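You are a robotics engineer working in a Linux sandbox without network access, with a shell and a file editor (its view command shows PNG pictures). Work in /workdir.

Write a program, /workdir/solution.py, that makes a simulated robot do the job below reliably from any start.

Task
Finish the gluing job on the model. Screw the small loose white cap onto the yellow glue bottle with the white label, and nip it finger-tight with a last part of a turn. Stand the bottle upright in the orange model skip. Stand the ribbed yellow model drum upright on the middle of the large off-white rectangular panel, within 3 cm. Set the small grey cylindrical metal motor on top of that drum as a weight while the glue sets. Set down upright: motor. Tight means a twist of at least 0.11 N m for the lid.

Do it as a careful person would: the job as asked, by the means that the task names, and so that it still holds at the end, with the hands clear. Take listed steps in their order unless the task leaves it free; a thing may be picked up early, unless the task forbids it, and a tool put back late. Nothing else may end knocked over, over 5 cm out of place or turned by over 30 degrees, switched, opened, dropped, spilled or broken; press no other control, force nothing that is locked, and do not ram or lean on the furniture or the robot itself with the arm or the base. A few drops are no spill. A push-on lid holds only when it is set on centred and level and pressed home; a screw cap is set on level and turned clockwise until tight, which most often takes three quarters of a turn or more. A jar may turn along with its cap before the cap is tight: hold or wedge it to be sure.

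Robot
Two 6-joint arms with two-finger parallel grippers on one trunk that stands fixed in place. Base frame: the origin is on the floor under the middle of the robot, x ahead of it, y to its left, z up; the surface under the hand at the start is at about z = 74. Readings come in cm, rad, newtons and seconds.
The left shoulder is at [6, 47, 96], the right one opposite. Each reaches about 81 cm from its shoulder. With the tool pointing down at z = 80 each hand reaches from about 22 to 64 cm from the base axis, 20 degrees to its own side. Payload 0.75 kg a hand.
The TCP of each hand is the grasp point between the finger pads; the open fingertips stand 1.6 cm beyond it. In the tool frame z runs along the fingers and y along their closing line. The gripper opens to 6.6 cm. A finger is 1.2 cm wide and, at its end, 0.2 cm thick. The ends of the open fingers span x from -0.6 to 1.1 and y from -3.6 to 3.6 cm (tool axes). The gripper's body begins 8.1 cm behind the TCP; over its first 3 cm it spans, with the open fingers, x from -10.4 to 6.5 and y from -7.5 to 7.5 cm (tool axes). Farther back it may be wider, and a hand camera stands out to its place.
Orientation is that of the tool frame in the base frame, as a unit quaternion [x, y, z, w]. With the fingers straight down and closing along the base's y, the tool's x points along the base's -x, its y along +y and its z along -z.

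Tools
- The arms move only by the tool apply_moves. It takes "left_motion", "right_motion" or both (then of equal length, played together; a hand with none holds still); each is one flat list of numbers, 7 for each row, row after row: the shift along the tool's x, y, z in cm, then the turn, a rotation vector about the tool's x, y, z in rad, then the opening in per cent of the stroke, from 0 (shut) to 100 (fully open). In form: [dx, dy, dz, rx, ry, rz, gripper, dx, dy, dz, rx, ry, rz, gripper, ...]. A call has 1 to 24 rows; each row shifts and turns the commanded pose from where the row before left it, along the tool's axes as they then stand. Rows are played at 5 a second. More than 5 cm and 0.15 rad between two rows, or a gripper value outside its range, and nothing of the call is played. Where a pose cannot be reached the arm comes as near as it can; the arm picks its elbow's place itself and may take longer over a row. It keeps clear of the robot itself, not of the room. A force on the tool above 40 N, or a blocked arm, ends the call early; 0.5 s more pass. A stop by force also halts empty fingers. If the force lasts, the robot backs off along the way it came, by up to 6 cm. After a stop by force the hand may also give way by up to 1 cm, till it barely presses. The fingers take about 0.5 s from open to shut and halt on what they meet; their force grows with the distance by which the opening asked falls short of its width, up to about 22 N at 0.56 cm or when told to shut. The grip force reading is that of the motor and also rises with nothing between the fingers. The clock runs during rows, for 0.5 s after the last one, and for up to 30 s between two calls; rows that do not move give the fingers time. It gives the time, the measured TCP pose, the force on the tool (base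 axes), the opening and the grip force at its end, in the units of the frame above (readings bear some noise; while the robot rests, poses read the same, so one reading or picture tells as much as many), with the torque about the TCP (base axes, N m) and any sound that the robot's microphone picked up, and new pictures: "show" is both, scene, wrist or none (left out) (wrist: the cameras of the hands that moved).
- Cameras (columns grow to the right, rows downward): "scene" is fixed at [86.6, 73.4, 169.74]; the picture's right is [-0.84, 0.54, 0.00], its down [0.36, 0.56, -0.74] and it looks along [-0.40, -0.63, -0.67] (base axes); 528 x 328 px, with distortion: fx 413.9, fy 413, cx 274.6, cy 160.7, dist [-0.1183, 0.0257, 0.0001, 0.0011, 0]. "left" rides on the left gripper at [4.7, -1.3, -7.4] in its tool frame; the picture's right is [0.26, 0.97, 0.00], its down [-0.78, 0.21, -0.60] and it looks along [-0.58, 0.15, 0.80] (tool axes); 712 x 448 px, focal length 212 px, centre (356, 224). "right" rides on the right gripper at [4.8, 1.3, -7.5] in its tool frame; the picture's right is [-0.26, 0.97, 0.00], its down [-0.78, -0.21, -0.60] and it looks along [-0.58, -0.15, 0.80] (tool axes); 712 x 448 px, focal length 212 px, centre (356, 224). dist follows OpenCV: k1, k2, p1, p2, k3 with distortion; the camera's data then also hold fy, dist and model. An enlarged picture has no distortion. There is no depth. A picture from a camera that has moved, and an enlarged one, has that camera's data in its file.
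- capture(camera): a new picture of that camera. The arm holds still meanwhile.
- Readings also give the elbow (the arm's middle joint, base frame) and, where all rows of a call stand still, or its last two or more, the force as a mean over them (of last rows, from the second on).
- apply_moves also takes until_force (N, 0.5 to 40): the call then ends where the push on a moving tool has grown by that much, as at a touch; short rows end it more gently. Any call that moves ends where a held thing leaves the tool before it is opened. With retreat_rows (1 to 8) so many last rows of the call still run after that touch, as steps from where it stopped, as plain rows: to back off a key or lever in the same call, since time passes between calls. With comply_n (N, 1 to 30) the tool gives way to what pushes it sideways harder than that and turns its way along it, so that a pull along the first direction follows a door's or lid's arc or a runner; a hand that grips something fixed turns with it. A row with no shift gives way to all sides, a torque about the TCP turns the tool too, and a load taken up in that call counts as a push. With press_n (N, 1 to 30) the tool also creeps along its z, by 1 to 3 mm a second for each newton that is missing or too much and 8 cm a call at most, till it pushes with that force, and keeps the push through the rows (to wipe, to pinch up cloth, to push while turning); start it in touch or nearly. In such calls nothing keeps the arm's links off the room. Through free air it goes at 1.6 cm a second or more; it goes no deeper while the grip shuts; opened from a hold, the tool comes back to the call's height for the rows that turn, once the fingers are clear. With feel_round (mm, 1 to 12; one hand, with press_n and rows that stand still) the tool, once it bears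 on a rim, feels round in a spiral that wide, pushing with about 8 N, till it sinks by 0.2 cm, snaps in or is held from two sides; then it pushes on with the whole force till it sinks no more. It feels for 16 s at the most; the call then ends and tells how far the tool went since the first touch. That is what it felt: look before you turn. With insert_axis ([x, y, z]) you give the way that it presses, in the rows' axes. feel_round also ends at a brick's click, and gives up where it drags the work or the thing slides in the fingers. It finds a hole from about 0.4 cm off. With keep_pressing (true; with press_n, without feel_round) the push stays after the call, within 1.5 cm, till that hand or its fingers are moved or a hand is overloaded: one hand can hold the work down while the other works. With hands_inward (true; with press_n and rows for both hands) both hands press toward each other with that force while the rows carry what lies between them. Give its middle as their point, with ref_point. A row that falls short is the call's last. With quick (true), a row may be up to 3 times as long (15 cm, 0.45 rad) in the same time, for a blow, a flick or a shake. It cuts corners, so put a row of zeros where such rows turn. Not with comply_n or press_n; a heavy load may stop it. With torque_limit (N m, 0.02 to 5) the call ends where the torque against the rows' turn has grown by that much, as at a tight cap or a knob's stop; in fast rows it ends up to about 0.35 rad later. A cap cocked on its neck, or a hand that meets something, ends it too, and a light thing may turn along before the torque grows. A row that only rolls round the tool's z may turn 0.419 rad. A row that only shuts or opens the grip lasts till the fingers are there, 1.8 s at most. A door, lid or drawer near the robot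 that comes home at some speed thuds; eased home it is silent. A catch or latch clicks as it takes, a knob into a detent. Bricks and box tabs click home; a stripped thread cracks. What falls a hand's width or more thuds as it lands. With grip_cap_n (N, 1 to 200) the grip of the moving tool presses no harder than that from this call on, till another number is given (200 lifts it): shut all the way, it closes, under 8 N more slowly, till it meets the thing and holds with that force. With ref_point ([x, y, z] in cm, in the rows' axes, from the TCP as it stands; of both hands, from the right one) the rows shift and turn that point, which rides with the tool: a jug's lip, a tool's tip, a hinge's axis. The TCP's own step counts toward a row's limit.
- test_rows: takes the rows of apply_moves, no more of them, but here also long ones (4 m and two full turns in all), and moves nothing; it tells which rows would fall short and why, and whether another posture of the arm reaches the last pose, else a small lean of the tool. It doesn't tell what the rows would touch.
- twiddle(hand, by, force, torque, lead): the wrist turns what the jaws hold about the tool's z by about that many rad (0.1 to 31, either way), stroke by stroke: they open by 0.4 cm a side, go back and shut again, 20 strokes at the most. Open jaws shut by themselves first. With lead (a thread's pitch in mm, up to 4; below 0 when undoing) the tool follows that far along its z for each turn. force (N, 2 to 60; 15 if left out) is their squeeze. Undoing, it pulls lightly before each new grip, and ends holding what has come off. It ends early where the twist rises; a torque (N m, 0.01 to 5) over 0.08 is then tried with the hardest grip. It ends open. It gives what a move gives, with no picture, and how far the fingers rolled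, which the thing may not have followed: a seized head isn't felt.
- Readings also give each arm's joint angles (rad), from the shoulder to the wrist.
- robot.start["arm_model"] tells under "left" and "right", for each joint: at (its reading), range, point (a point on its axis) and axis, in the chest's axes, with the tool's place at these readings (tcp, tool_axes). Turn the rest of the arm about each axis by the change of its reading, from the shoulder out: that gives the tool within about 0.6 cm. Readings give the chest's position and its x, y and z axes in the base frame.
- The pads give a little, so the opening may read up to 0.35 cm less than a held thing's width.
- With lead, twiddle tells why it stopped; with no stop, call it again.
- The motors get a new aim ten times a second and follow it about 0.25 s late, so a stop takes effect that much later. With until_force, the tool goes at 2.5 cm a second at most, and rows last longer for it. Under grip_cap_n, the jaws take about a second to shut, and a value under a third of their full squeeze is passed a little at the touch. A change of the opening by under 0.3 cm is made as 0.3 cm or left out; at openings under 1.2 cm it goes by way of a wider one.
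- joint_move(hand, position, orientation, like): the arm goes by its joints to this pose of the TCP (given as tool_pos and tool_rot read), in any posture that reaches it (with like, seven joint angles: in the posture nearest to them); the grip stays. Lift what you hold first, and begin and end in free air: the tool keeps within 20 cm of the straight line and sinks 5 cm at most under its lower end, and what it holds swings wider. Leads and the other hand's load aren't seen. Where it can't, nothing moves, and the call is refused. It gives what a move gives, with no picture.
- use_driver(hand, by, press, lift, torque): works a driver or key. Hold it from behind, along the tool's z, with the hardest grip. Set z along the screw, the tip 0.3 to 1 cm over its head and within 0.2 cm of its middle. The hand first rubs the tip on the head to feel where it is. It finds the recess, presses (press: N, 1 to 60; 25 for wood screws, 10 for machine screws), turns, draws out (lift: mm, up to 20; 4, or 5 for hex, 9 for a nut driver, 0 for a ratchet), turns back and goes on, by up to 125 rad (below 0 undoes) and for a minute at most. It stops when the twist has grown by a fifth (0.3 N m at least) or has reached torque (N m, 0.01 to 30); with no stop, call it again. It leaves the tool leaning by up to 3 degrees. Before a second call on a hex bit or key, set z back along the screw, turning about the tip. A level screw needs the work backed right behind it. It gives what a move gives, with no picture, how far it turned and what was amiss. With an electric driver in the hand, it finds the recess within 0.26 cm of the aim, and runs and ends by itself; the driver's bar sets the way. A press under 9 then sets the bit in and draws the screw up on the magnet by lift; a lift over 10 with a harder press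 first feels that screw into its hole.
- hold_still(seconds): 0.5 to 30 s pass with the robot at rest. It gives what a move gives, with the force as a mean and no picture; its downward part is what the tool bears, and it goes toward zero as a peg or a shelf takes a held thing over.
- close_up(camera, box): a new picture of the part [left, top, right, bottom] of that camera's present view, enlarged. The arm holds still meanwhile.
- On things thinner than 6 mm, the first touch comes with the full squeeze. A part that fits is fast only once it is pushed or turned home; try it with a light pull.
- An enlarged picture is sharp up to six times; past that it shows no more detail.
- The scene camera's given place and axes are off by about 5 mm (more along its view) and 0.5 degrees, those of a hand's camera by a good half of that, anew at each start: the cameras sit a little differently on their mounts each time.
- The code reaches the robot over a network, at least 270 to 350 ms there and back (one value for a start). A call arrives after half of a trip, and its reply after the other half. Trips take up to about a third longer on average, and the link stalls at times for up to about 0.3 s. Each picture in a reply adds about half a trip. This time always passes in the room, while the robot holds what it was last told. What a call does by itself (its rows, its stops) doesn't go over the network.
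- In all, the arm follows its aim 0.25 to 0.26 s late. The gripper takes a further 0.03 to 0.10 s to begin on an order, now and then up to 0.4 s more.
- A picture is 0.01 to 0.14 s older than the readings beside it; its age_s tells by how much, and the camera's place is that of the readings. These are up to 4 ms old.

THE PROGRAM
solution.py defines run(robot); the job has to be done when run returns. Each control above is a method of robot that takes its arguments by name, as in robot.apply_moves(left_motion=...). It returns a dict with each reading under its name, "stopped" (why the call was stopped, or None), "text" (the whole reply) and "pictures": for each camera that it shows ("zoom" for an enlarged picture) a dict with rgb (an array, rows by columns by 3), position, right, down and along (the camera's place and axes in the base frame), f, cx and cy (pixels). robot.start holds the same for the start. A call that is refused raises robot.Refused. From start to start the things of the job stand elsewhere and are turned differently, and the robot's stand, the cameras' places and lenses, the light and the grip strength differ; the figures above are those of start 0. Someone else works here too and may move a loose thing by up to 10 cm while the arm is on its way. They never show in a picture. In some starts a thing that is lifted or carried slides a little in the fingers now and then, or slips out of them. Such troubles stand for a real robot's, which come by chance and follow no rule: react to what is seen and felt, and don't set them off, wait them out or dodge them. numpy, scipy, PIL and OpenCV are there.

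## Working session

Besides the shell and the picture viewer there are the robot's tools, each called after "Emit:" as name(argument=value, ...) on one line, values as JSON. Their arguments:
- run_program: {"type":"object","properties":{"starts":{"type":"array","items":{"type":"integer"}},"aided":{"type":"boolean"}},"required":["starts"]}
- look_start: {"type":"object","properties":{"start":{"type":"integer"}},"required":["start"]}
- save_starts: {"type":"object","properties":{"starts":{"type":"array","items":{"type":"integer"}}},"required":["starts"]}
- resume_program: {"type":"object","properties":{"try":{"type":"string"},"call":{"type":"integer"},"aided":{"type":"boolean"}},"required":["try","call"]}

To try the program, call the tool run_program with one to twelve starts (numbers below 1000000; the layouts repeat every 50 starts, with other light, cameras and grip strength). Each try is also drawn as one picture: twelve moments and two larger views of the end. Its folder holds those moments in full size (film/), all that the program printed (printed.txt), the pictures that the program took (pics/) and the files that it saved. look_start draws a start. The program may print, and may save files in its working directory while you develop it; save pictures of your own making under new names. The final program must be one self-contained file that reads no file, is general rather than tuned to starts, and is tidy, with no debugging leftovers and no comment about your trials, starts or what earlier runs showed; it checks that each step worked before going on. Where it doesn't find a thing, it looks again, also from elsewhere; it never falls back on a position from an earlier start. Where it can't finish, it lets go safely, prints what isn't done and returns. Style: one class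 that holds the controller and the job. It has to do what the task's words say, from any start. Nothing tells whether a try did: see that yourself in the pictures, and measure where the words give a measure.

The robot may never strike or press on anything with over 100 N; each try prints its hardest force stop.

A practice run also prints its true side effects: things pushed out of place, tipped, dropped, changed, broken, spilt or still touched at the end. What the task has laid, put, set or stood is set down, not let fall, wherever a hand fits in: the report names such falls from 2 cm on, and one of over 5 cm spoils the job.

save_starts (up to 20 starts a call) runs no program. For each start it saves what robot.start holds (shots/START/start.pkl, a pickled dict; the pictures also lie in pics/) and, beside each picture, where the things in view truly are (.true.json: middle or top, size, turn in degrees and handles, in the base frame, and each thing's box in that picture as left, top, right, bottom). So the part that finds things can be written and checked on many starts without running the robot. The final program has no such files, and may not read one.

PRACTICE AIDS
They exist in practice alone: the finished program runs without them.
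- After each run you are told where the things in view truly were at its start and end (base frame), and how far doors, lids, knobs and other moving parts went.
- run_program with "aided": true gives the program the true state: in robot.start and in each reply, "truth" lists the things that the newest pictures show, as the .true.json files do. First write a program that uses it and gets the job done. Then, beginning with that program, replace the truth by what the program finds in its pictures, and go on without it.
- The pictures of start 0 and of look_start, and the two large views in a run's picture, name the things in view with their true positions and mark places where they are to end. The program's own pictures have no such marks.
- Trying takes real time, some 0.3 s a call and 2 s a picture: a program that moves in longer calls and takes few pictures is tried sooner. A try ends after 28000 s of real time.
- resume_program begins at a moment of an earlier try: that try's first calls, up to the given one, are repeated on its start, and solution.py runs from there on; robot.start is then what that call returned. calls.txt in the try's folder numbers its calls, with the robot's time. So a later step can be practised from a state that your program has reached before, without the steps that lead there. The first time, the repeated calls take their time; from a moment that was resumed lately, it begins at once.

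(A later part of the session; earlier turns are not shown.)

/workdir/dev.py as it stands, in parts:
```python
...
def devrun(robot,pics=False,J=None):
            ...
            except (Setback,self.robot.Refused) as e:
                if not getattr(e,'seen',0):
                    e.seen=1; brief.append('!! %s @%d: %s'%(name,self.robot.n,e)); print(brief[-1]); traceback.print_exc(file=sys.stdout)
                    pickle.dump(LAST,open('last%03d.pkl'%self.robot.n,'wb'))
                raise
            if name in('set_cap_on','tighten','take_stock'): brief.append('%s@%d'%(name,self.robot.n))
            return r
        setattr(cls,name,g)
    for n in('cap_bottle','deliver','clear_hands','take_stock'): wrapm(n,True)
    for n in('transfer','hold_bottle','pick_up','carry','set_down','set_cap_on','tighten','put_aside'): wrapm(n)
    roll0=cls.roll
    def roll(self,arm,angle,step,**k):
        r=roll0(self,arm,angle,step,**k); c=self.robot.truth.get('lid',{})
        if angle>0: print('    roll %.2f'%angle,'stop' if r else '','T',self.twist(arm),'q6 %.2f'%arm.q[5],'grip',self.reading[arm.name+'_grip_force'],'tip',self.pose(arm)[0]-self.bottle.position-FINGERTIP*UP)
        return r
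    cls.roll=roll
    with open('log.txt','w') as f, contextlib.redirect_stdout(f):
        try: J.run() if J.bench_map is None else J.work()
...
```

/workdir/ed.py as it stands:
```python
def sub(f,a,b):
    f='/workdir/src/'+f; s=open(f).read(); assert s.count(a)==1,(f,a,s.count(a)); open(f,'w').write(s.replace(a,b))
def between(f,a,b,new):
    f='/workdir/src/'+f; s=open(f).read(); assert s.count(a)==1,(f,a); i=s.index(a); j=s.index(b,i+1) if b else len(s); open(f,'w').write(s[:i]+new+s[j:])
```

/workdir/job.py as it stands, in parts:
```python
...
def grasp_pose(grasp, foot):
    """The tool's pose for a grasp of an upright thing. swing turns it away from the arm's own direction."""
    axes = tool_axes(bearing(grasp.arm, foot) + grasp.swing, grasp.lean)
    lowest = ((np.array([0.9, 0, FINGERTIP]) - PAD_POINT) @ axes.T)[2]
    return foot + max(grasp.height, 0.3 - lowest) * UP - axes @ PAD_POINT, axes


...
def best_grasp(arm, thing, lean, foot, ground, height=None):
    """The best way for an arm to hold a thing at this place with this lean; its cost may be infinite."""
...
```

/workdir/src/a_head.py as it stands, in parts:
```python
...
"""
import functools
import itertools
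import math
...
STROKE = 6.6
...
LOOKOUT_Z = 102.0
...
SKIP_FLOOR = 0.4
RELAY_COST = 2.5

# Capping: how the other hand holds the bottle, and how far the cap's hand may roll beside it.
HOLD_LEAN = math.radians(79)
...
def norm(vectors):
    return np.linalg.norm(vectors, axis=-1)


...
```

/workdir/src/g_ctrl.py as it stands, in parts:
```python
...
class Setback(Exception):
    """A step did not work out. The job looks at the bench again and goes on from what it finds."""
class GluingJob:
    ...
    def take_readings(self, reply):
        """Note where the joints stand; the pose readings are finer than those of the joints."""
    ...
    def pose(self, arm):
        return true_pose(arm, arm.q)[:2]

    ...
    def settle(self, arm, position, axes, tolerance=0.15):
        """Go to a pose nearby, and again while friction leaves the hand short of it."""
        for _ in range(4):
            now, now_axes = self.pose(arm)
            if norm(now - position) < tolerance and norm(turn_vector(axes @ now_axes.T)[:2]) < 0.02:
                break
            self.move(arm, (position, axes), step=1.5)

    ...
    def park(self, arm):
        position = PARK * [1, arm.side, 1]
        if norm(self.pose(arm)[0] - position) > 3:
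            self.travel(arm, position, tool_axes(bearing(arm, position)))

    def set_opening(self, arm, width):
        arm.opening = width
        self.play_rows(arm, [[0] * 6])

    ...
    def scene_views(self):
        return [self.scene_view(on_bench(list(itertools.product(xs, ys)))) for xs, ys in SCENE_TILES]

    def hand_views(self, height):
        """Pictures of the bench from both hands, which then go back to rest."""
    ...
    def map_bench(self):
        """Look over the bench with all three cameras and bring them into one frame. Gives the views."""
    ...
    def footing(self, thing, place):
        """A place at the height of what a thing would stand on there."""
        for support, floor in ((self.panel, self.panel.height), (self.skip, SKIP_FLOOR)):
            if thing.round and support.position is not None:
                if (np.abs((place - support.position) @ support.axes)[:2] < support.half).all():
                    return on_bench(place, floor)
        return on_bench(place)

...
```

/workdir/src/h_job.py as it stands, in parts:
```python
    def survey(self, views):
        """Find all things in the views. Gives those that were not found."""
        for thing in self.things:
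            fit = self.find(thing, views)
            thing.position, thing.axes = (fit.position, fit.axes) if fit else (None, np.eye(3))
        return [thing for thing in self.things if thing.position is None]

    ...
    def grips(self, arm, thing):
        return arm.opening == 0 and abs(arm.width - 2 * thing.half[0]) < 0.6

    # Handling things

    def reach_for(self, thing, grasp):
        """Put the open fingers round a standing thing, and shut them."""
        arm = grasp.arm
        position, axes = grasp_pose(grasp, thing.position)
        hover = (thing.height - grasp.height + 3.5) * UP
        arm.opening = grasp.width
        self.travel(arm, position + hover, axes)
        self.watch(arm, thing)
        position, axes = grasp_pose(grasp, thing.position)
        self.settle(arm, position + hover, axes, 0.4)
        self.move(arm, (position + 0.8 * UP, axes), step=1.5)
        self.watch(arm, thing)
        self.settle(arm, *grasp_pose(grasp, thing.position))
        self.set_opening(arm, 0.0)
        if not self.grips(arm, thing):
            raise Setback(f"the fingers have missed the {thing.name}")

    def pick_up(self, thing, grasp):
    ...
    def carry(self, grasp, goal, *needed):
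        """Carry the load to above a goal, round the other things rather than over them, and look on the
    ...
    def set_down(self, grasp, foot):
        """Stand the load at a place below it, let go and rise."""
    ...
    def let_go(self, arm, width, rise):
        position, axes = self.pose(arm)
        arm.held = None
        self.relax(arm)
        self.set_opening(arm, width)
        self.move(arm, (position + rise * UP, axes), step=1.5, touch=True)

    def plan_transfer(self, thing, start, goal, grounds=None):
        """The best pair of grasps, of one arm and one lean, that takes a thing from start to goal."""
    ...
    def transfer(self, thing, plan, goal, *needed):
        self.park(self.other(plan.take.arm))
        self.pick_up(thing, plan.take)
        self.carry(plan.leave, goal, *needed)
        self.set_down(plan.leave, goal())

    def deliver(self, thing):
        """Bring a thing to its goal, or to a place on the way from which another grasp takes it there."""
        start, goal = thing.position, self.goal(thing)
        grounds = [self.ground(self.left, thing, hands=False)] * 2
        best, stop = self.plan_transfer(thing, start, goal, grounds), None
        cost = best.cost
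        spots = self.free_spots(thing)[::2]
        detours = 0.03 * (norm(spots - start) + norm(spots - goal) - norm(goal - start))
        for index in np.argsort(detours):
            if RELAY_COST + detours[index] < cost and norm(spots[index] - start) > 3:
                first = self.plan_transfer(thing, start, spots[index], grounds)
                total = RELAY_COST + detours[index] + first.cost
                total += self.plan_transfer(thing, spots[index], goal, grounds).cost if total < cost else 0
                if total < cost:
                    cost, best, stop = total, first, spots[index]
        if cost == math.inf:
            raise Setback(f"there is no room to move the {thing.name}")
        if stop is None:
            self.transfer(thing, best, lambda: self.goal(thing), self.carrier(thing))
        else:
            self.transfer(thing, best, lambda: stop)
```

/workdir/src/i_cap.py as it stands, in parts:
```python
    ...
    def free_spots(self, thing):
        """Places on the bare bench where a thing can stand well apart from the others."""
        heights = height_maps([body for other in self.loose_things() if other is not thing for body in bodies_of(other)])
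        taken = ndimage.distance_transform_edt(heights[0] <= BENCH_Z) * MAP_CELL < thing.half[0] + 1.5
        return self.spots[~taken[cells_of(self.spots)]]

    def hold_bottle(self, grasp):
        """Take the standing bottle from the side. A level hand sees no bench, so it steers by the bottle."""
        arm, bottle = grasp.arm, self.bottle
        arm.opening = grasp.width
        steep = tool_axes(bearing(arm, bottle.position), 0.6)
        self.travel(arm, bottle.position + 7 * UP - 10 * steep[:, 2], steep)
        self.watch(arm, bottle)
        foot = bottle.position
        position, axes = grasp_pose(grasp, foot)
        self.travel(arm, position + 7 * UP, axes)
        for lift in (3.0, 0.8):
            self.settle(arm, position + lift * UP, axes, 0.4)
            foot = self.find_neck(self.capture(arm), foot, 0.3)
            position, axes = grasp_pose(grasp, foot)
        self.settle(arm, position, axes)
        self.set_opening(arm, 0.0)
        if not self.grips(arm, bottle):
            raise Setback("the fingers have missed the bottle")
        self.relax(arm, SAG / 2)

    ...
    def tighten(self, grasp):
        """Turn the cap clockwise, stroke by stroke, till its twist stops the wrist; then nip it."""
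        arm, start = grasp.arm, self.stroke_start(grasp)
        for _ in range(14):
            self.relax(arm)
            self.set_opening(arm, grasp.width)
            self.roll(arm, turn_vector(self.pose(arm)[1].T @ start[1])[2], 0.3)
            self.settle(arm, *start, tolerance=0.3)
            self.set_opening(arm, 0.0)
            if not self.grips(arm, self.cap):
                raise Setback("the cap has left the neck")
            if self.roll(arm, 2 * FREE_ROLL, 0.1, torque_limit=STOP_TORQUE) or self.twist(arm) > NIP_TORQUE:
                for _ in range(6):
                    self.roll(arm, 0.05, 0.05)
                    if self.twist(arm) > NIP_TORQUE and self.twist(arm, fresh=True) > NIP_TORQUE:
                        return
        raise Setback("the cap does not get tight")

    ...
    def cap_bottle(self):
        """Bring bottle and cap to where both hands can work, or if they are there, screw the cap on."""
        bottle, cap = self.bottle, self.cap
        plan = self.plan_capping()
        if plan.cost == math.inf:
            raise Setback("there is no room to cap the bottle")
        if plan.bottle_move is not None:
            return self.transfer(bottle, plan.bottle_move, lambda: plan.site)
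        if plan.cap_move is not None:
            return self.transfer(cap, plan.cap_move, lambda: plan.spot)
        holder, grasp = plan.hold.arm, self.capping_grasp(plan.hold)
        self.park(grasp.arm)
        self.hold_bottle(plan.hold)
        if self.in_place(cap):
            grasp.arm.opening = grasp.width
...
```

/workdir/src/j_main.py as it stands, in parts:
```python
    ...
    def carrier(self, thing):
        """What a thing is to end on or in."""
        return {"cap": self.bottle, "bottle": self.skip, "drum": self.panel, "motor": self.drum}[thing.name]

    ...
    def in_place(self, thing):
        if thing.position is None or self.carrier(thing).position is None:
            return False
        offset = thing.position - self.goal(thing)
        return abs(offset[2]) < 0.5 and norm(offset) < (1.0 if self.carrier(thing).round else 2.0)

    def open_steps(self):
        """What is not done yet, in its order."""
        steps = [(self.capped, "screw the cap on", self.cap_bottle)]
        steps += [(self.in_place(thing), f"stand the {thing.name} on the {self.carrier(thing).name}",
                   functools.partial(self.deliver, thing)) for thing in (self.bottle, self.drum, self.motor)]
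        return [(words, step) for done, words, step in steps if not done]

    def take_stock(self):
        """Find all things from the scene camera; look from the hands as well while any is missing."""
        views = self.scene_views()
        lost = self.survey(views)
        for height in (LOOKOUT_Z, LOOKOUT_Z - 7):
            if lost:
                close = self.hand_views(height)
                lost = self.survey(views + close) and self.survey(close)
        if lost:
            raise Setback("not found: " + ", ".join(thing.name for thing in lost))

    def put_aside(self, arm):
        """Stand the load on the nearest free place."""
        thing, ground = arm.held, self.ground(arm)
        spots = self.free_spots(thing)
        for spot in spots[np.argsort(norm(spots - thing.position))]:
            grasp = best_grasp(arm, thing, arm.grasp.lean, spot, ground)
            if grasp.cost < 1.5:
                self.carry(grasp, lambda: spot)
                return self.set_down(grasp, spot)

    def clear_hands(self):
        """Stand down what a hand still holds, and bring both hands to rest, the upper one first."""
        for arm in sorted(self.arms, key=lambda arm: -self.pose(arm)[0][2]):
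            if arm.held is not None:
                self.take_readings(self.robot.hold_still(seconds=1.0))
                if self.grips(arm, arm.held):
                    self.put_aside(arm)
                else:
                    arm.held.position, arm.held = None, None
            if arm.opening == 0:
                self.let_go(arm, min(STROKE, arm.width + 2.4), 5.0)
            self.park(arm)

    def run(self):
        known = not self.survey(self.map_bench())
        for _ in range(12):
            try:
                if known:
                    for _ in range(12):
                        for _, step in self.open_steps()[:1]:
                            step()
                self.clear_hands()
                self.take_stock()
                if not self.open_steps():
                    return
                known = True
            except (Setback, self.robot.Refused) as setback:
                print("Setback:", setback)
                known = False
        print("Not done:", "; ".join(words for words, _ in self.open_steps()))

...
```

```bash
cd /workdir && cp -r src src_bak1 && python3 - <<'EOF'
from ed import *
sub('a_head.py','import functools\n','import collections\nimport contextlib\nimport functools\n')
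sub('a_head.py','RELAY_COST = 2.5\n','RELAY_COST = 2.5\nELBOW_ROOM = 12.0\n')
sub('h_job.py','''    # Handling things

''','''    # Handling things

    def grip(self, arm, thing, position, axes, tolerance=0.15):
        """Bring the open fingers exactly to a pose, and shut them on a thing."""
        self.settle(arm, position, axes, tolerance)
        if norm(self.pose(arm)[0] - position) > 0.8:
            raise Setback(f"the {arm.name} hand does not get to the {thing.name}")
        self.set_opening(arm, 0.0)
        if not self.grips(arm, thing):
            raise Setback(f"the fingers have missed the {thing.name}")

''')
sub('h_job.py','''        self.settle(arm, *grasp_pose(grasp, thing.position))
        self.set_opening(arm, 0.0)
        if not self.grips(arm, thing):
            raise Setback(f"the fingers have missed the {thing.name}")
''','''        self.grip(arm, thing, *grasp_pose(grasp, thing.position))
''')
sub('i_cap.py','''        self.settle(arm, position, axes)
        self.set_opening(arm, 0.0)
        if not self.grips(arm, bottle):
            raise Setback("the fingers have missed the bottle")
''','''        self.grip(arm, bottle, position, axes)
''')
sub('i_cap.py','''            self.settle(arm, *start, tolerance=0.3)
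            self.set_opening(arm, 0.0)
            if not self.grips(arm, self.cap):
                raise Setback("the cap has left the neck")
''','''            self.grip(arm, self.cap, *start, tolerance=0.3)
''')
sub('i_cap.py','''            raise Setback("there is no room to cap the bottle")
''','''            return self.make_room(cap, cap.position, bottle.position)
''')
between('h_job.py','    def deliver(self, thing):',None,'''    def deliver(self, thing):
        """Bring a thing to its goal, or to a place on the way from which another grasp takes it there."""
        start, goal = thing.position, self.goal(thing)
        for other, place in itertools.product(self.movable(thing), (start, goal)):
            if norm((other.position - place)[:2]) < other.half[0] + (place is goal) * (thing.half[0] + 0.7):
                return self.make_room(thing, place)
        grounds = [self.ground(self.left, thing, hands=False)] * 2
        best, stop = self.plan_transfer(thing, start, goal, grounds), None
        cost = best.cost
        spots = self.free_spots(thing)[::2]
        detours = 0.03 * (norm(spots - start) + norm(spots - goal) - norm(goal - start))
        for index in np.argsort(detours):
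            if RELAY_COST + detours[index] < cost and norm(spots[index] - start) > 3:
                first = self.plan_transfer(thing, start, spots[index], grounds)
                total = RELAY_COST + detours[index] + first.cost
                total += self.plan_transfer(thing, spots[index], goal, grounds).cost if total < cost else 0
                if total < cost:
                    cost, best, stop = total, first, spots[index]
        if cost == math.inf:
            self.make_room(thing, start, goal)
        elif stop is None:
            self.transfer(thing, best, lambda: self.goal(thing), self.carrier(thing))
        else:
            self.transfer(thing, best, lambda: stop)

    def movable(self, thing):
        """The things of the job that may be moved out of a thing's way."""
        return [other for other in self.things if other.round and other is not thing and other is not self.carrier(thing)
                and (self.carrier(other) is thing or not self.in_place(other))]

    def make_room(self, thing, *places):
        """Move away what stands nearest to the places at which a thing has to be handled."""
        def distance(points):
            return np.min([norm((points - place)[..., :2]) for place in places], axis=0)
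        for other in sorted(self.movable(thing), key=lambda other: distance(other.position)):
            spots = self.free_spots(other)
            spots = spots[distance(spots) > ELBOW_ROOM]
            if distance(other.position) < ELBOW_ROOM and len(spots):
                spots = spots[np.argsort(norm(spots - other.position))[:24:2]]
                plan, spot = min(((self.plan_transfer(other, other.position, spot), spot) for spot in spots),
                                 key=lambda option: option[0].cost + 0.03 * norm(option[1] - other.position))
                if plan.cost < math.inf:
                    return self.transfer(other, plan, lambda: spot)
        raise Setback(f"there is no room to move the {thing.name}")

''')
between('j_main.py','    def take_stock(self):',None,'''    def put_aside(self, arm):
        """Stand the load on a free place nearby."""
        thing, ground = arm.held, self.ground(arm)
        spots = self.free_spots(thing)
        spots = [self.footing(thing, thing.position)] if not len(spots) else spots[np.argsort(norm(spots - thing.position))]
        grasp, spot = min(((best_grasp(arm, thing, arm.grasp.lean, spot, ground), spot) for spot in spots[:60]),
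                          key=lambda option: option[0].cost + 0.15 * norm(option[1] - thing.position))
        self.carry(grasp, lambda: spot)
        self.set_down(grasp, spot)

    def clear_hands(self):
        """Stand down what a hand still holds, and bring both hands to rest, the upper one first."""
        for arm in sorted(self.arms, key=lambda arm: -self.pose(arm)[0][2]):
            thing = arm.held
            if thing is not None:
                self.take_readings(self.robot.hold_still(seconds=1.0))
                if self.grips(arm, thing):
                    self.put_aside(arm)
                else:
                    thing.position, thing.axes, arm.held = self.footing(thing, thing.position), np.eye(3), None
            if arm.opening == 0:
                self.let_go(arm, min(STROKE, arm.width + 2.4), 5.0)
            self.park(arm)

    def take_stock(self):
        """Find all things anew with all three cameras; look again from lower down if any is missing."""
        self.clear_hands()
        views = self.hand_views(LOOKOUT_Z) + self.scene_views()
        if self.survey(views):
            close = self.hand_views(LOOKOUT_Z - 7)
            lost = self.survey(views + close) and self.survey(close)
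            if lost:
                raise Setback("not found: " + ", ".join(thing.name for thing in lost))

    def work(self):
        """Take the open steps in their order, and take stock after each setback and at the end.
        Gives whether the job was then seen to be done."""
        setbacks = collections.Counter()
        known = all(thing.position is not None for thing in self.things)
        for _ in range(MOST_STEPS):
            try:
                if not known or not self.open_steps():
                    self.take_stock()
                    if not self.open_steps():
                        return True
                known = True
                self.open_steps()[0][1]()
            except (Setback, self.robot.Refused) as setback:
                print("Setback:", setback)
                known = False
                setbacks[str(setback)] += 1
                if setbacks[str(setback)] >= MOST_REPEATS:
                    break
        return False

    def run(self):
        with contextlib.suppress(Setback, self.robot.Refused):
            self.survey(self.map_bench())
        if self.bench_map is not None and self.work():
            return
        for _ in range(3):
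            with contextlib.suppress(Setback, self.robot.Refused):
                self.clear_hands()
        print("Not done:", "; ".join(words for words, _ in self.open_steps()) or "the last look at the finished work")


def run(robot):
    GluingJob(robot).run()
''')
sub('a_head.py','ELBOW_ROOM = 12.0\n','ELBOW_ROOM = 12.0\nMOST_STEPS = 30\nMOST_REPEATS = 4\n')
EOF
sh build.sh && python3 -c "import job" && cat solution.py && sed -i "s/for n in('transfer','hold_bottle','pick_up','carry','set_down','set_cap_on','tighten','put_aside'): wrapm(n)/for n in('transfer','hold_bottle','pick_up','carry','set_down','set_cap_on','tighten','put_aside','make_room'): wrapm(n)/" dev.py && sed -i "s/for n in('cap_bottle','deliver','clear_hands','take_stock'): wrapm(n,True)/for n in('cap_bottle','deliver','take_stock'): wrapm(n,True)/" dev.py
```

```text
import sys; sys.path.insert(0,'/workdir')
from dev import *
def run(robot): devrun(robot)
```

Emit:
run_program(starts=[15,16,19,21,22,23,24,25], aided=true)

```text
start 15: the program ran to its end; ended at 475 s after 266 calls; force stops 0; side effects: none; picture: runs/033_start15/film.png
truly, at the start (base frame, cm): glue bottle middle [51.0, -7.8, 78.9], turned -103.0 degrees; model skip middle [63.0, -14.5, 76.3], turned 0.0 degrees; yellow model drum middle [54.8, 1.3, 77.1], turned -25.0 degrees; spare floor panel middle [48.6, 30.9, 74.4], turned 18.0 degrees; drive motor middle [44.3, -6.7, 76.8], turned -115.0 degrees; lid middle [54.0, 7.0, 74.8], turned -90.0 degrees; paint brush middle [71.4, 14.1, 74.5], turned 5.0 degrees; paint stirrer middle [74.1, 18.4, 74.4], turned -10.0 degrees; yellow duster middle [72.3, 0.6, 74.0], its own corners [[62.3, 11.0, 74.1], [61.7, -8.8, 74.1], [81.6, -9.4, 74.2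], [82.2, 10.3, 74.1]], 100% lying open
truly, at the end (base frame, cm): glue bottle middle [63.4, -14.3, 79.3], turned -106.0 degrees; model skip middle [63.0, -14.5, 76.3], turned 0.0 degrees; yellow model drum middle [48.8, 30.7, 77.9], turned 3.0 degrees; spare floor panel middle [48.6, 30.9, 74.4], turned 18.0 degrees; drive motor middle [48.8, 30.6, 83.9], turned -77.0 degrees; near cab door middle [32.5, -69.5, 89.9], turned to 0.0 degrees (shut 0.0, open 80.0); far cab door middle [49.9, -69.5, 89.9], turned to 0.0 degrees (shut 0.0, open 80.0); stray screw middle [56.4, 39.3, 74.2], turned -111.0 degrees; truck front wheels middle [41.2, -71.5, 78.3], turned to -0.0 degrees (shut 0.0, open 360.0); model truck middle [41.2, -90.7, 88.5], turned -90.0 degrees; stray screw middle [59.1, -33.1, 74.2], turned 20.0 degrees
truly, parts that move: near cab door turns from 0 (shut) to 80 (open) degrees: 0 at the start, 0 to 0 on the way, 0 at the end; far cab door turns from 0 (shut) to 80 (open) degrees: 0 at the start, 0 to 0 on the way, 0 at the end; truck front wheels turns from 0 (shut) to 360 (open) degrees: -0 at the start, -0 to -0 on the way, -0 at the end; drill switch turns from 0 (shut) to 24 (open) degrees: -0 at the start, -0 to -0 on the way, -0 at the end
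bottle r l10 c0.8 [51. -9.]>[36.  2.] | cap l l20 c1.2 [54.  6.]>[44. 10.] | !! pick_up @47: the drum has been moved | take_stock@69 | cap l l20 c1.5 [54.  6.]>[42. 12.] | set_cap_on@127 | tighten@157 | bottle r l28 c1.5 [36.  2.]>[ 63. -15.] | drum l l10 c0.6 [46.  2.]>[49. 30.] | motor l l28 c1.6 [44. -7.]>[49. 30.] | take_stock@266
open: []

start 16: the program ran to its end; ended at 430 s after 251 calls; force stops 0; side effects: none; picture: runs/033_start16/film.png
truly, at the start (base frame, cm): glue bottle middle [48.1, 1.8, 78.9], turned 157.0 degrees; model skip middle [50.5, -10.0, 76.3], turned -77.0 degrees; yellow model drum middle [33.9, -14.2, 77.1], turned -34.0 degrees; spare floor panel middle [37.9, 27.0, 74.4], turned 5.0 degrees; drive motor middle [40.9, -1.3, 76.8], turned 149.0 degrees; lid middle [49.0, 7.0, 74.8], turned -90.0 degrees; paint brush middle [66.4, 14.1, 74.5], turned 5.0 degrees; yellow duster middle [67.3, 0.6, 74.0], its own corners [[57.3, 11.0, 74.1], [56.7, -8.8, 74.1], [76.6, -9.4, 74.2], [77.2, 10.3, 74.1]], 100% lying open; paint stirrer middle [69.1, 18.4, 74.4], turned -10.0 degrees
truly, at the end (base frame, cm): glue bottle middle [50.5, -10.0, 79.3], turned 117.0 degrees; model skip middle [50.5, -10.0, 76.3], turned -77.0 degrees; yellow model drum middle [38.3, 26.8, 77.9], turned 0.0 degrees; spare floor panel middle [37.9, 27.0, 74.4], turned 5.0 degrees; drive motor middle [38.4, 26.7, 83.9], turned 172.0 degrees; near cab door middle [27.5, -69.5, 89.9], turned to 0.0 degrees (shut 0.0, open 80.0); far cab door middle [44.9, -69.5, 89.9], turned to 0.0 degrees (shut 0.0, open 80.0); stray screw middle [51.4, 39.3, 74.2], turned -111.0 degrees; truck front wheels middle [36.2, -71.5, 78.3], turned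 to -0.0 degrees (shut 0.0, open 360.0); stray screw middle [54.1, -33.1, 74.2], turned 20.0 degrees; model truck middle [36.2, -90.7, 88.5], turned -90.0 degrees; spare wheel middle [57.0, -39.5, 75.1], turned -90.0 degrees; stray screw middle [53.0, 20.5, 74.2], turned -35.0 degrees; lid middle [50.5, -10.0, 83.7], turned 98.0 degrees; green battery middle [58.0, -50.0, 75.0], turned -86.0 degrees; loading ramp middle [57.0, 52.7, 74.6], turned -90.0 degrees
truly, parts that move: far cab door turns from 0 (shut) to 80 (open) degrees: 0 at the start, 0 to 0 on the way, 0 at the end; truck front wheels turns from 0 (shut) to 360 (open) degrees: -0 at the start, -0 to -0 on the way, -0 at the end; near cab door turns from 0 (shut) to 80 (open) degrees: 0 at the start, 0 to 0 on the way, 0 at the end
bottle l l20 c1.0 [48.  2.]>[32.  6.] | cap l l10 c0.5 [49.  7.]>[30. 16.] | set_cap_on@108 | tighten@138 | bottle r l10 c0.5 [32.  6.]>[ 50. -10.] | drum l l35 c2.1 [ 34. -14.]>[38. 27.] | motor l l10 c0.7 [41. -1.]>[38. 27.] | take_stock@251
open: []

start 19: the program ran to its end; ended at 586 s after 332 calls; force stops 0; side effects: none; picture: runs/033_start19/film.png
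truly, at the start (base frame, cm): glue bottle middle [41.1, -1.5, 78.9], turned 161.0 degrees; model skip middle [51.7, -11.7, 76.3], turned 96.0 degrees; yellow model drum middle [31.1, -6.3, 77.1], turned -159.0 degrees; spare floor panel middle [39.1, 28.6, 74.4], turned -25.0 degrees; drive motor middle [28.3, 13.4, 76.8], turned 136.0 degrees; lid middle [49.0, 7.0, 74.8], turned -90.0 degrees; model timber middle [66.0, -22.5, 74.7], turned -104.0 degrees; model timber middle [63.5, -28.8, 74.7], turned -85.0 degrees; paint brush middle [66.4, 14.1, 74.5], turned 5.0 degrees; cup of nuts middle [70.5, -13.5, 77.0], turned -90.0 degrees; yellow duster middle [67.3, 0.6, 74.0], its own corners [[57.3, 11.0, 74.1], [56.7, -8.8, 74.1], [76.6, -9.4, 74.2], [77.2, 10.3, 74.1]], 100% lying open; spare wheel middle [57.0, -39.5, 75.1], turned -90.0 degrees; model timber middle [65.0, -31.0, 74.7], turned -86.0 degrees; paint stirrer middle [69.1, 18.4, 74.4], turned -10.0 degrees
truly, at the end (base frame, cm): glue bottle middle [52.0, -12.0, 79.3], turned 140.0 degrees; model skip middle [51.7, -11.7, 76.3], turned 96.0 degrees; yellow model drum middle [35.5, 35.0, 77.9], turned -116.0 degrees; spare floor panel middle [35.1, 35.2, 74.4], turned -24.0 degrees; drive motor middle [35.5, 35.0, 83.9], turned 170.0 degrees; near cab door middle [27.5, -69.5, 89.9], turned to 0.0 degrees (shut 0.0, open 80.0); far cab door middle [44.9, -69.5, 89.9], turned to 0.0 degrees (shut 0.0, open 80.0); stray screw middle [51.4, 39.3, 74.2], turned -111.0 degrees; truck front wheels middle [36.2, -71.5, 78.3], turned to -0.0 degrees (shut 0.0, open 360.0); model truck middle [36.2, -90.7, 88.5], turned -90.0 degrees; stray screw middle [54.1, -33.1, 74.2], turned 20.0 degrees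; spare wheel middle [57.0, -39.5, 75.1], turned -90.0 degrees; lid middle [52.0, -12.0, 83.7], turned 101.0 degrees; stray screw middle [53.0, 20.5, 74.2], turned -35.0 degrees; loading ramp middle [57.0, 52.7, 74.6], turned -90.0 degrees; green battery middle [58.0, -50.0, 75.0], turned -86.0 degrees
truly, parts that move: truck front wheels turns from 0 (shut) to 360 (open) degrees: -0 at the start, -0 to -0 on the way, -0 at the end; near cab door turns from 0 (shut) to 80 (open) degrees: 0 at the start, 0 to 0 on the way, 0 at the end; far cab door turns from 0 (shut) to 80 (open) degrees: 0 at the start, 0 to 0 on the way, 0 at the end
bottle l l10 c0.8 [42. -1.]>[42. 16.] | cap l l10 c0.9 [49.  7.]>[52. 24.] | !! set_cap_on @100: the panel has been moved | take_stock@143 | set_cap_on@176 | tighten@208 | bottle l l0 c0.0 [42. 16.]>[36.  2.] | bottle r l10 c0.5 [36.  2.]>[ 52. -12.] | drum l l10 c0.5 [32. -6.]>[35. 35.] | motor l l0 c0.0 [29. 13.]>[36. 35.] | take_stock@332
open: []

start 21: the program ran to its end; ended at 311 s after 169 calls; force stops 0; side effects: none; picture: runs/033_start21/film.png
truly, at the start (base frame, cm): glue bottle middle [38.6, 6.2, 78.9], turned -170.0 degrees; model skip middle [45.5, -16.3, 76.3], turned 99.0 degrees; yellow model drum middle [26.2, -23.5, 77.1], turned -172.0 degrees; spare floor panel middle [32.5, 20.1, 74.4], turned -11.0 degrees; drive motor middle [27.8, -9.4, 76.8], turned -41.0 degrees; lid middle [44.0, 2.0, 74.8], turned -90.0 degrees; stray screw middle [46.4, 34.3, 74.2], turned -111.0 degrees; paint brush middle [61.4, 9.1, 74.5], turned 5.0 degrees; stray screw middle [49.1, -38.1, 74.2], turned 20.0 degrees; paint stirrer middle [64.1, 13.4, 74.4], turned -10.0 degrees; yellow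 duster middle [62.3, -4.4, 74.0], its own corners [[52.3, 6.0, 74.1], [51.7, -13.8, 74.1], [71.6, -14.4, 74.2], [72.2, 5.3, 74.1]], 100% lying open; model timber middle [61.0, -27.5, 74.7], turned -104.0 degrees; cup of nuts middle [65.5, -18.5, 77.0], turned -90.0 degrees; model timber middle [58.5, -33.8, 74.7], turned -85.0 degrees
truly, at the end (base frame, cm): glue bottle middle [26.5, 1.9, 78.9], turned 175.0 degrees; model skip middle [45.5, -16.3, 76.3], turned 99.0 degrees; yellow model drum middle [26.2, -23.5, 77.1], turned -172.0 degrees; spare floor panel middle [32.5, 20.1, 74.4], turned -11.0 degrees; drive motor middle [27.8, -9.4, 76.8], turned -41.0 degrees; near cab door middle [22.5, -74.5, 89.9], turned to 0.0 degrees (shut 0.0, open 80.0); spare wheel middle [52.0, -44.5, 75.1], turned -90.0 degrees; far cab door middle [39.9, -74.5, 89.9], turned to 0.0 degrees (shut 0.0, open 80.0); green battery middle [53.0, -55.0, 75.0], turned -86.0 degrees; stray screw middle [48.0, 15.5, 74.2], turned -35.0 degrees; truck front wheels middle [31.2, -76.5, 78.3], turned to -0.0 degrees (shut 0.0, open 360.0); model timber middle [58.5, -33.8, 74.7], turned -85.0 degrees; model truck middle [31.2, -95.7, 88.5], turned -90.0 degrees; model timber middle [60.0, -36.0, 74.7], turned -86.0 degrees
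truly, parts that move: near cab door turns from 0 (shut) to 80 (open) degrees: 0 at the start, 0 to 0 on the way, 0 at the end; far cab door turns from 0 (shut) to 80 (open) degrees: 0 at the start, 0 to 0 on the way, 0 at the end; truck front wheels turns from 0 (shut) to 360 (open) degrees: -0 at the start, -0 to -0 on the way, -0 at the end
bottle l l0 c0.0 [38.  6.]>[26.  2.] | cap l l10 c0.5 [44.  2.]>[38. -2.] | !! hold_bottle @73: the left arm stopped: out of reach | take_stock@97 | !! hold_bottle @104: the left arm stopped: out of reach | take_stock@128 | !! hold_bottle @134: the left arm stopped: out of reach | take_stock@158 | !! hold_bottle @165: the left arm stopped: out of reach
open: ['screw the cap on', 'stand the bottle on the skip', 'stand the drum on the panel', 'stand the motor on the drum']

start 22: the program ran to its end; ended at 434 s after 238 calls; force stops 0; side effects: none; picture: runs/033_start22/film.png
truly, at the start (base frame, cm): glue bottle middle [46.9, -5.3, 78.9], turned 14.0 degrees; model skip middle [58.0, -19.5, 76.3], turned 0.0 degrees; yellow model drum middle [30.3, -15.0, 77.1], turned -72.0 degrees; spare floor panel middle [41.0, 22.4, 74.4], turned 66.0 degrees; drive motor middle [39.7, -5.5, 76.8], turned -29.0 degrees; lid middle [49.0, 2.0, 74.8], turned -90.0 degrees; paint brush middle [66.4, 9.1, 74.5], turned 5.0 degrees; paint stirrer middle [69.1, 13.4, 74.4], turned -10.0 degrees; yellow duster middle [67.3, -4.4, 74.0], its own corners [[57.3, 6.0, 74.1], [56.7, -13.8, 74.1], [76.6, -14.4, 74.2], [77.2, 5.3, 74.1]], 100% lying open; model timber middle [63.5, -33.8, 74.7], turned -85.0 degrees; spare wheel middle [57.0, -44.5, 75.1], turned -90.0 degrees
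truly, at the end (base frame, cm): glue bottle middle [57.9, -19.4, 79.3], turned -4.0 degrees; model skip middle [58.0, -19.5, 76.3], turned 0.0 degrees; yellow model drum middle [41.5, 22.4, 77.9], turned -37.0 degrees; spare floor panel middle [41.0, 22.4, 74.4], turned 66.0 degrees; drive motor middle [41.5, 22.3, 83.9], turned -6.0 degrees; near cab door middle [27.5, -74.5, 89.9], turned to 0.0 degrees (shut 0.0, open 80.0); stray screw middle [53.2, -25.7, 74.2], turned -106.0 degrees; spare wheel middle [57.0, -44.5, 75.1], turned -90.0 degrees; far cab door middle [44.9, -74.5, 89.9], turned to 0.0 degrees (shut 0.0, open 80.0); loading ramp middle [57.0, 47.7, 74.6], turned -90.0 degrees; lid middle [57.9, -19.4, 83.7], turned 25.0 degrees; truck front wheels middle [36.2, -76.5, 78.3], turned to -0.0 degrees (shut 0.0, open 360.0); green battery middle [58.0, -55.0, 75.0], turned -86.0 degrees
truly, parts that move: near cab door turns from 0 (shut) to 80 (open) degrees: 0 at the start, 0 to 0 on the way, 0 at the end; far cab door turns from 0 (shut) to 80 (open) degrees: 0 at the start, 0 to 0 on the way, 0 at the end; truck front wheels turns from 0 (shut) to 360 (open) degrees: -0 at the start, -0 to -0 on the way, -0 at the end; drill switch turns from 0 (shut) to 24 (open) degrees: -0 at the start, -0 to -0 on the way, -0 at the end
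bottle r l10 c0.5 [47. -5.]>[34.  4.] | cap l l20 c1.0 [49.  2.]>[46. 10.] | set_cap_on@101 | tighten@130 | bottle r l10 c0.5 [34.  4.]>[ 57. -20.] | drum l l28 c2.2 [ 30. -15.]>[41. 22.] | motor l l20 c1.0 [39. -6.]>[41. 22.] | take_stock@238
open: []

start 23: the program ran to its end; ended at 409 s after 245 calls; force stops 0; side effects: none; picture: runs/033_start23/film.png
truly, at the start (base frame, cm): glue bottle middle [40.7, 3.4, 78.9], turned 85.0 degrees; model skip middle [63.0, -14.5, 76.3], turned 0.0 degrees; yellow model drum middle [44.0, -23.2, 77.1], turned -37.0 degrees; spare floor panel middle [45.6, 25.3, 74.4], turned 88.0 degrees; drive motor middle [32.4, 4.0, 76.8], turned -179.0 degrees; lid middle [54.0, 7.0, 74.8], turned -90.0 degrees; paint brush middle [71.4, 14.1, 74.5], turned 5.0 degrees; paint stirrer middle [74.1, 18.4, 74.4], turned -10.0 degrees; stray screw middle [59.1, -33.1, 74.2], turned 20.0 degrees
truly, at the end (base frame, cm): glue bottle middle [63.4, -14.4, 79.3], turned 52.0 degrees; model skip middle [63.0, -14.5, 76.3], turned 0.0 degrees; yellow model drum middle [45.8, 25.3, 77.9], turned 11.0 degrees; spare floor panel middle [45.6, 25.3, 74.4], turned 88.0 degrees; drive motor middle [45.9, 25.2, 83.9], turned -155.0 degrees; near cab door middle [32.5, -69.5, 89.9], turned to 0.0 degrees (shut 0.0, open 80.0); far cab door middle [49.9, -69.5, 89.9], turned to 0.0 degrees (shut 0.0, open 80.0); stray screw middle [56.4, 39.3, 74.2], turned -111.0 degrees; truck front wheels middle [41.2, -71.5, 78.3], turned to -0.0 degrees (shut 0.0, open 360.0); model truck middle [41.2, -90.7, 88.5], turned -90.0 degrees; stray screw middle [59.1, -33.1, 74.2], turned 20.0 degrees
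truly, parts that move: near cab door turns from 0 (shut) to 80 (open) degrees: 0 at the start, 0 to 0 on the way, 0 at the end; far cab door turns from 0 (shut) to 80 (open) degrees: 0 at the start, 0 to 0 on the way, 0 at the end; truck front wheels turns from 0 (shut) to 360 (open) degrees: -0 at the start, -0 to -0 on the way, -0 at the end
cap l l20 c1.4 [54.  7.]>[36. 12.] | set_cap_on@92 | tighten@116 | bottle r l28 c1.5 [40.  3.]>[ 63. -15.] | drum r l0 c0.0 [ 44. -24.]>[36. -4.] | drum l l10 c0.6 [36. -4.]>[45. 25.] | motor l l0 c0.0 [32.  4.]>[45. 25.] | take_stock@245
open: []

start 24: the program ran to its end; ended at 308 s after 172 calls; force stops 0; side effects: none; picture: runs/033_start24/film.png
truly, at the start (base frame, cm): glue bottle middle [30.6, -12.8, 78.9], turned 72.0 degrees; model skip middle [46.5, -17.0, 76.3], turned -100.0 degrees; yellow model drum middle [32.8, -27.0, 77.1], turned 55.0 degrees; spare floor panel middle [37.6, 24.5, 74.4], turned -162.0 degrees; drive motor middle [24.2, -8.1, 76.8], turned -166.0 degrees; lid middle [44.0, 2.0, 74.8], turned -90.0 degrees; spare wheel middle [52.0, -44.5, 75.1], turned -90.0 degrees; model timber middle [58.5, -33.8, 74.7], turned -85.0 degrees; model timber middle [61.0, -27.5, 74.7], turned -104.0 degrees; model timber middle [60.0, -36.0, 74.7], turned -86.0 degrees; cup of nuts middle [65.5, -18.5, 77.0], turned -90.0 degrees
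truly, at the end (base frame, cm): glue bottle middle [28.1, -1.5, 78.9], turned 81.0 degrees; model skip middle [46.5, -17.0, 76.3], turned -100.0 degrees; yellow model drum middle [32.8, -27.0, 77.1], turned 55.0 degrees; spare floor panel middle [37.6, 24.5, 74.4], turned -162.0 degrees; drive motor middle [24.2, -8.1, 76.8], turned -166.0 degrees; stray screw middle [46.4, 34.3, 74.2], turned -111.0 degrees; near cab door middle [22.5, -74.5, 89.9], turned to 0.0 degrees (shut 0.0, open 80.0); spare wheel middle [52.0, -44.5, 75.1], turned -90.0 degrees; loading ramp middle [52.0, 47.7, 74.6], turned -90.0 degrees; far cab door middle [39.9, -74.5, 89.9], turned to 0.0 degrees (shut 0.0, open 80.0); green battery middle [53.0, -55.0, 75.0], turned -86.0 degrees; stray screw middle [48.0, 15.5, 74.2], turned -35.0 degrees; lid middle [38.0, -7.7, 74.8], turned -91.0 degrees; truck front wheels middle [31.2, -76.5, 78.3], turned to -0.0 degrees (shut 0.0, open 360.0); model timber middle [58.5, -33.8, 74.7], turned -85.0 degrees; model truck middle [31.2, -95.7, 88.5], turned -90.0 degrees
truly, parts that move: near cab door turns from 0 (shut) to 80 (open) degrees: 0 at the start, 0 to 0 on the way, 0 at the end; far cab door turns from 0 (shut) to 80 (open) degrees: 0 at the start, 0 to 0 on the way, 0 at the end; truck front wheels turns from 0 (shut) to 360 (open) degrees: -0 at the start, -0 to -0 on the way, -0 at the end
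bottle r l0 c0.0 [ 31. -13.]>[28. -2.] | cap r l20 c1.1 [44.  2.]>[38. -8.] | !! hold_bottle @72: the left arm stopped: out of reach | take_stock@96 | !! hold_bottle @104: the left arm stopped: out of reach | take_stock@128 | !! hold_bottle @136: the left arm stopped: out of reach | take_stock@160 | !! hold_bottle @168: the left arm stopped: out of reach
open: ['screw the cap on', 'stand the bottle on the skip', 'stand the drum on the panel', 'stand the motor on the drum']

start 25: the program ran to its end; ended at 420 s after 247 calls; force stops 0; side effects: none; picture: runs/033_start25/film.png
truly, at the start (base frame, cm): glue bottle middle [47.5, -4.1, 78.9], turned 136.0 degrees; model skip middle [63.0, -19.5, 76.3], turned 0.0 degrees; yellow model drum middle [39.7, -9.8, 77.1], turned 130.0 degrees; spare floor panel middle [46.3, 17.9, 74.4], turned -53.0 degrees; drive motor middle [35.5, -0.5, 76.8], turned -56.0 degrees; lid middle [54.0, 2.0, 74.8], turned -90.0 degrees
truly, at the end (base frame, cm): glue bottle middle [63.3, -19.2, 79.3], turned 101.0 degrees; model skip middle [63.0, -19.5, 76.3], turned 0.0 degrees; yellow model drum middle [46.5, 17.8, 77.9], turned 153.0 degrees; spare floor panel middle [46.3, 17.9, 74.4], turned -53.0 degrees; drive motor middle [46.6, 17.8, 83.9], turned -33.0 degrees; near cab door middle [32.5, -74.5, 89.9], turned to 0.0 degrees (shut 0.0, open 80.0); stray screw middle [59.1, -38.1, 74.2], turned 20.0 degrees
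truly, parts that move: near cab door turns from 0 (shut) to 80 (open) degrees: 0 at the start, 0 to 0 on the way, 0 at the end; far cab door turns from 0 (shut) to 80 (open) degrees: 0 at the start, 0 to 0 on the way, 0 at the end; drill switch turns from 0 (shut) to 24 (open) degrees: -0 at the start, -0 to -0 on the way, -0 at the end
bottle l l28 c1.9 [48. -5.]>[36. 14.] | cap l l35 c1.9 [54.  1.]>[36. 26.] | set_cap_on@106 | tighten@137 | bottle r l35 c2.0 [36. 14.]>[ 64. -20.] | drum l l28 c1.7 [ 40. -11.]>[46. 17.] | motor l l0 c0.1 [36. -1.]>[46. 17.] | take_stock@247
open: []
```

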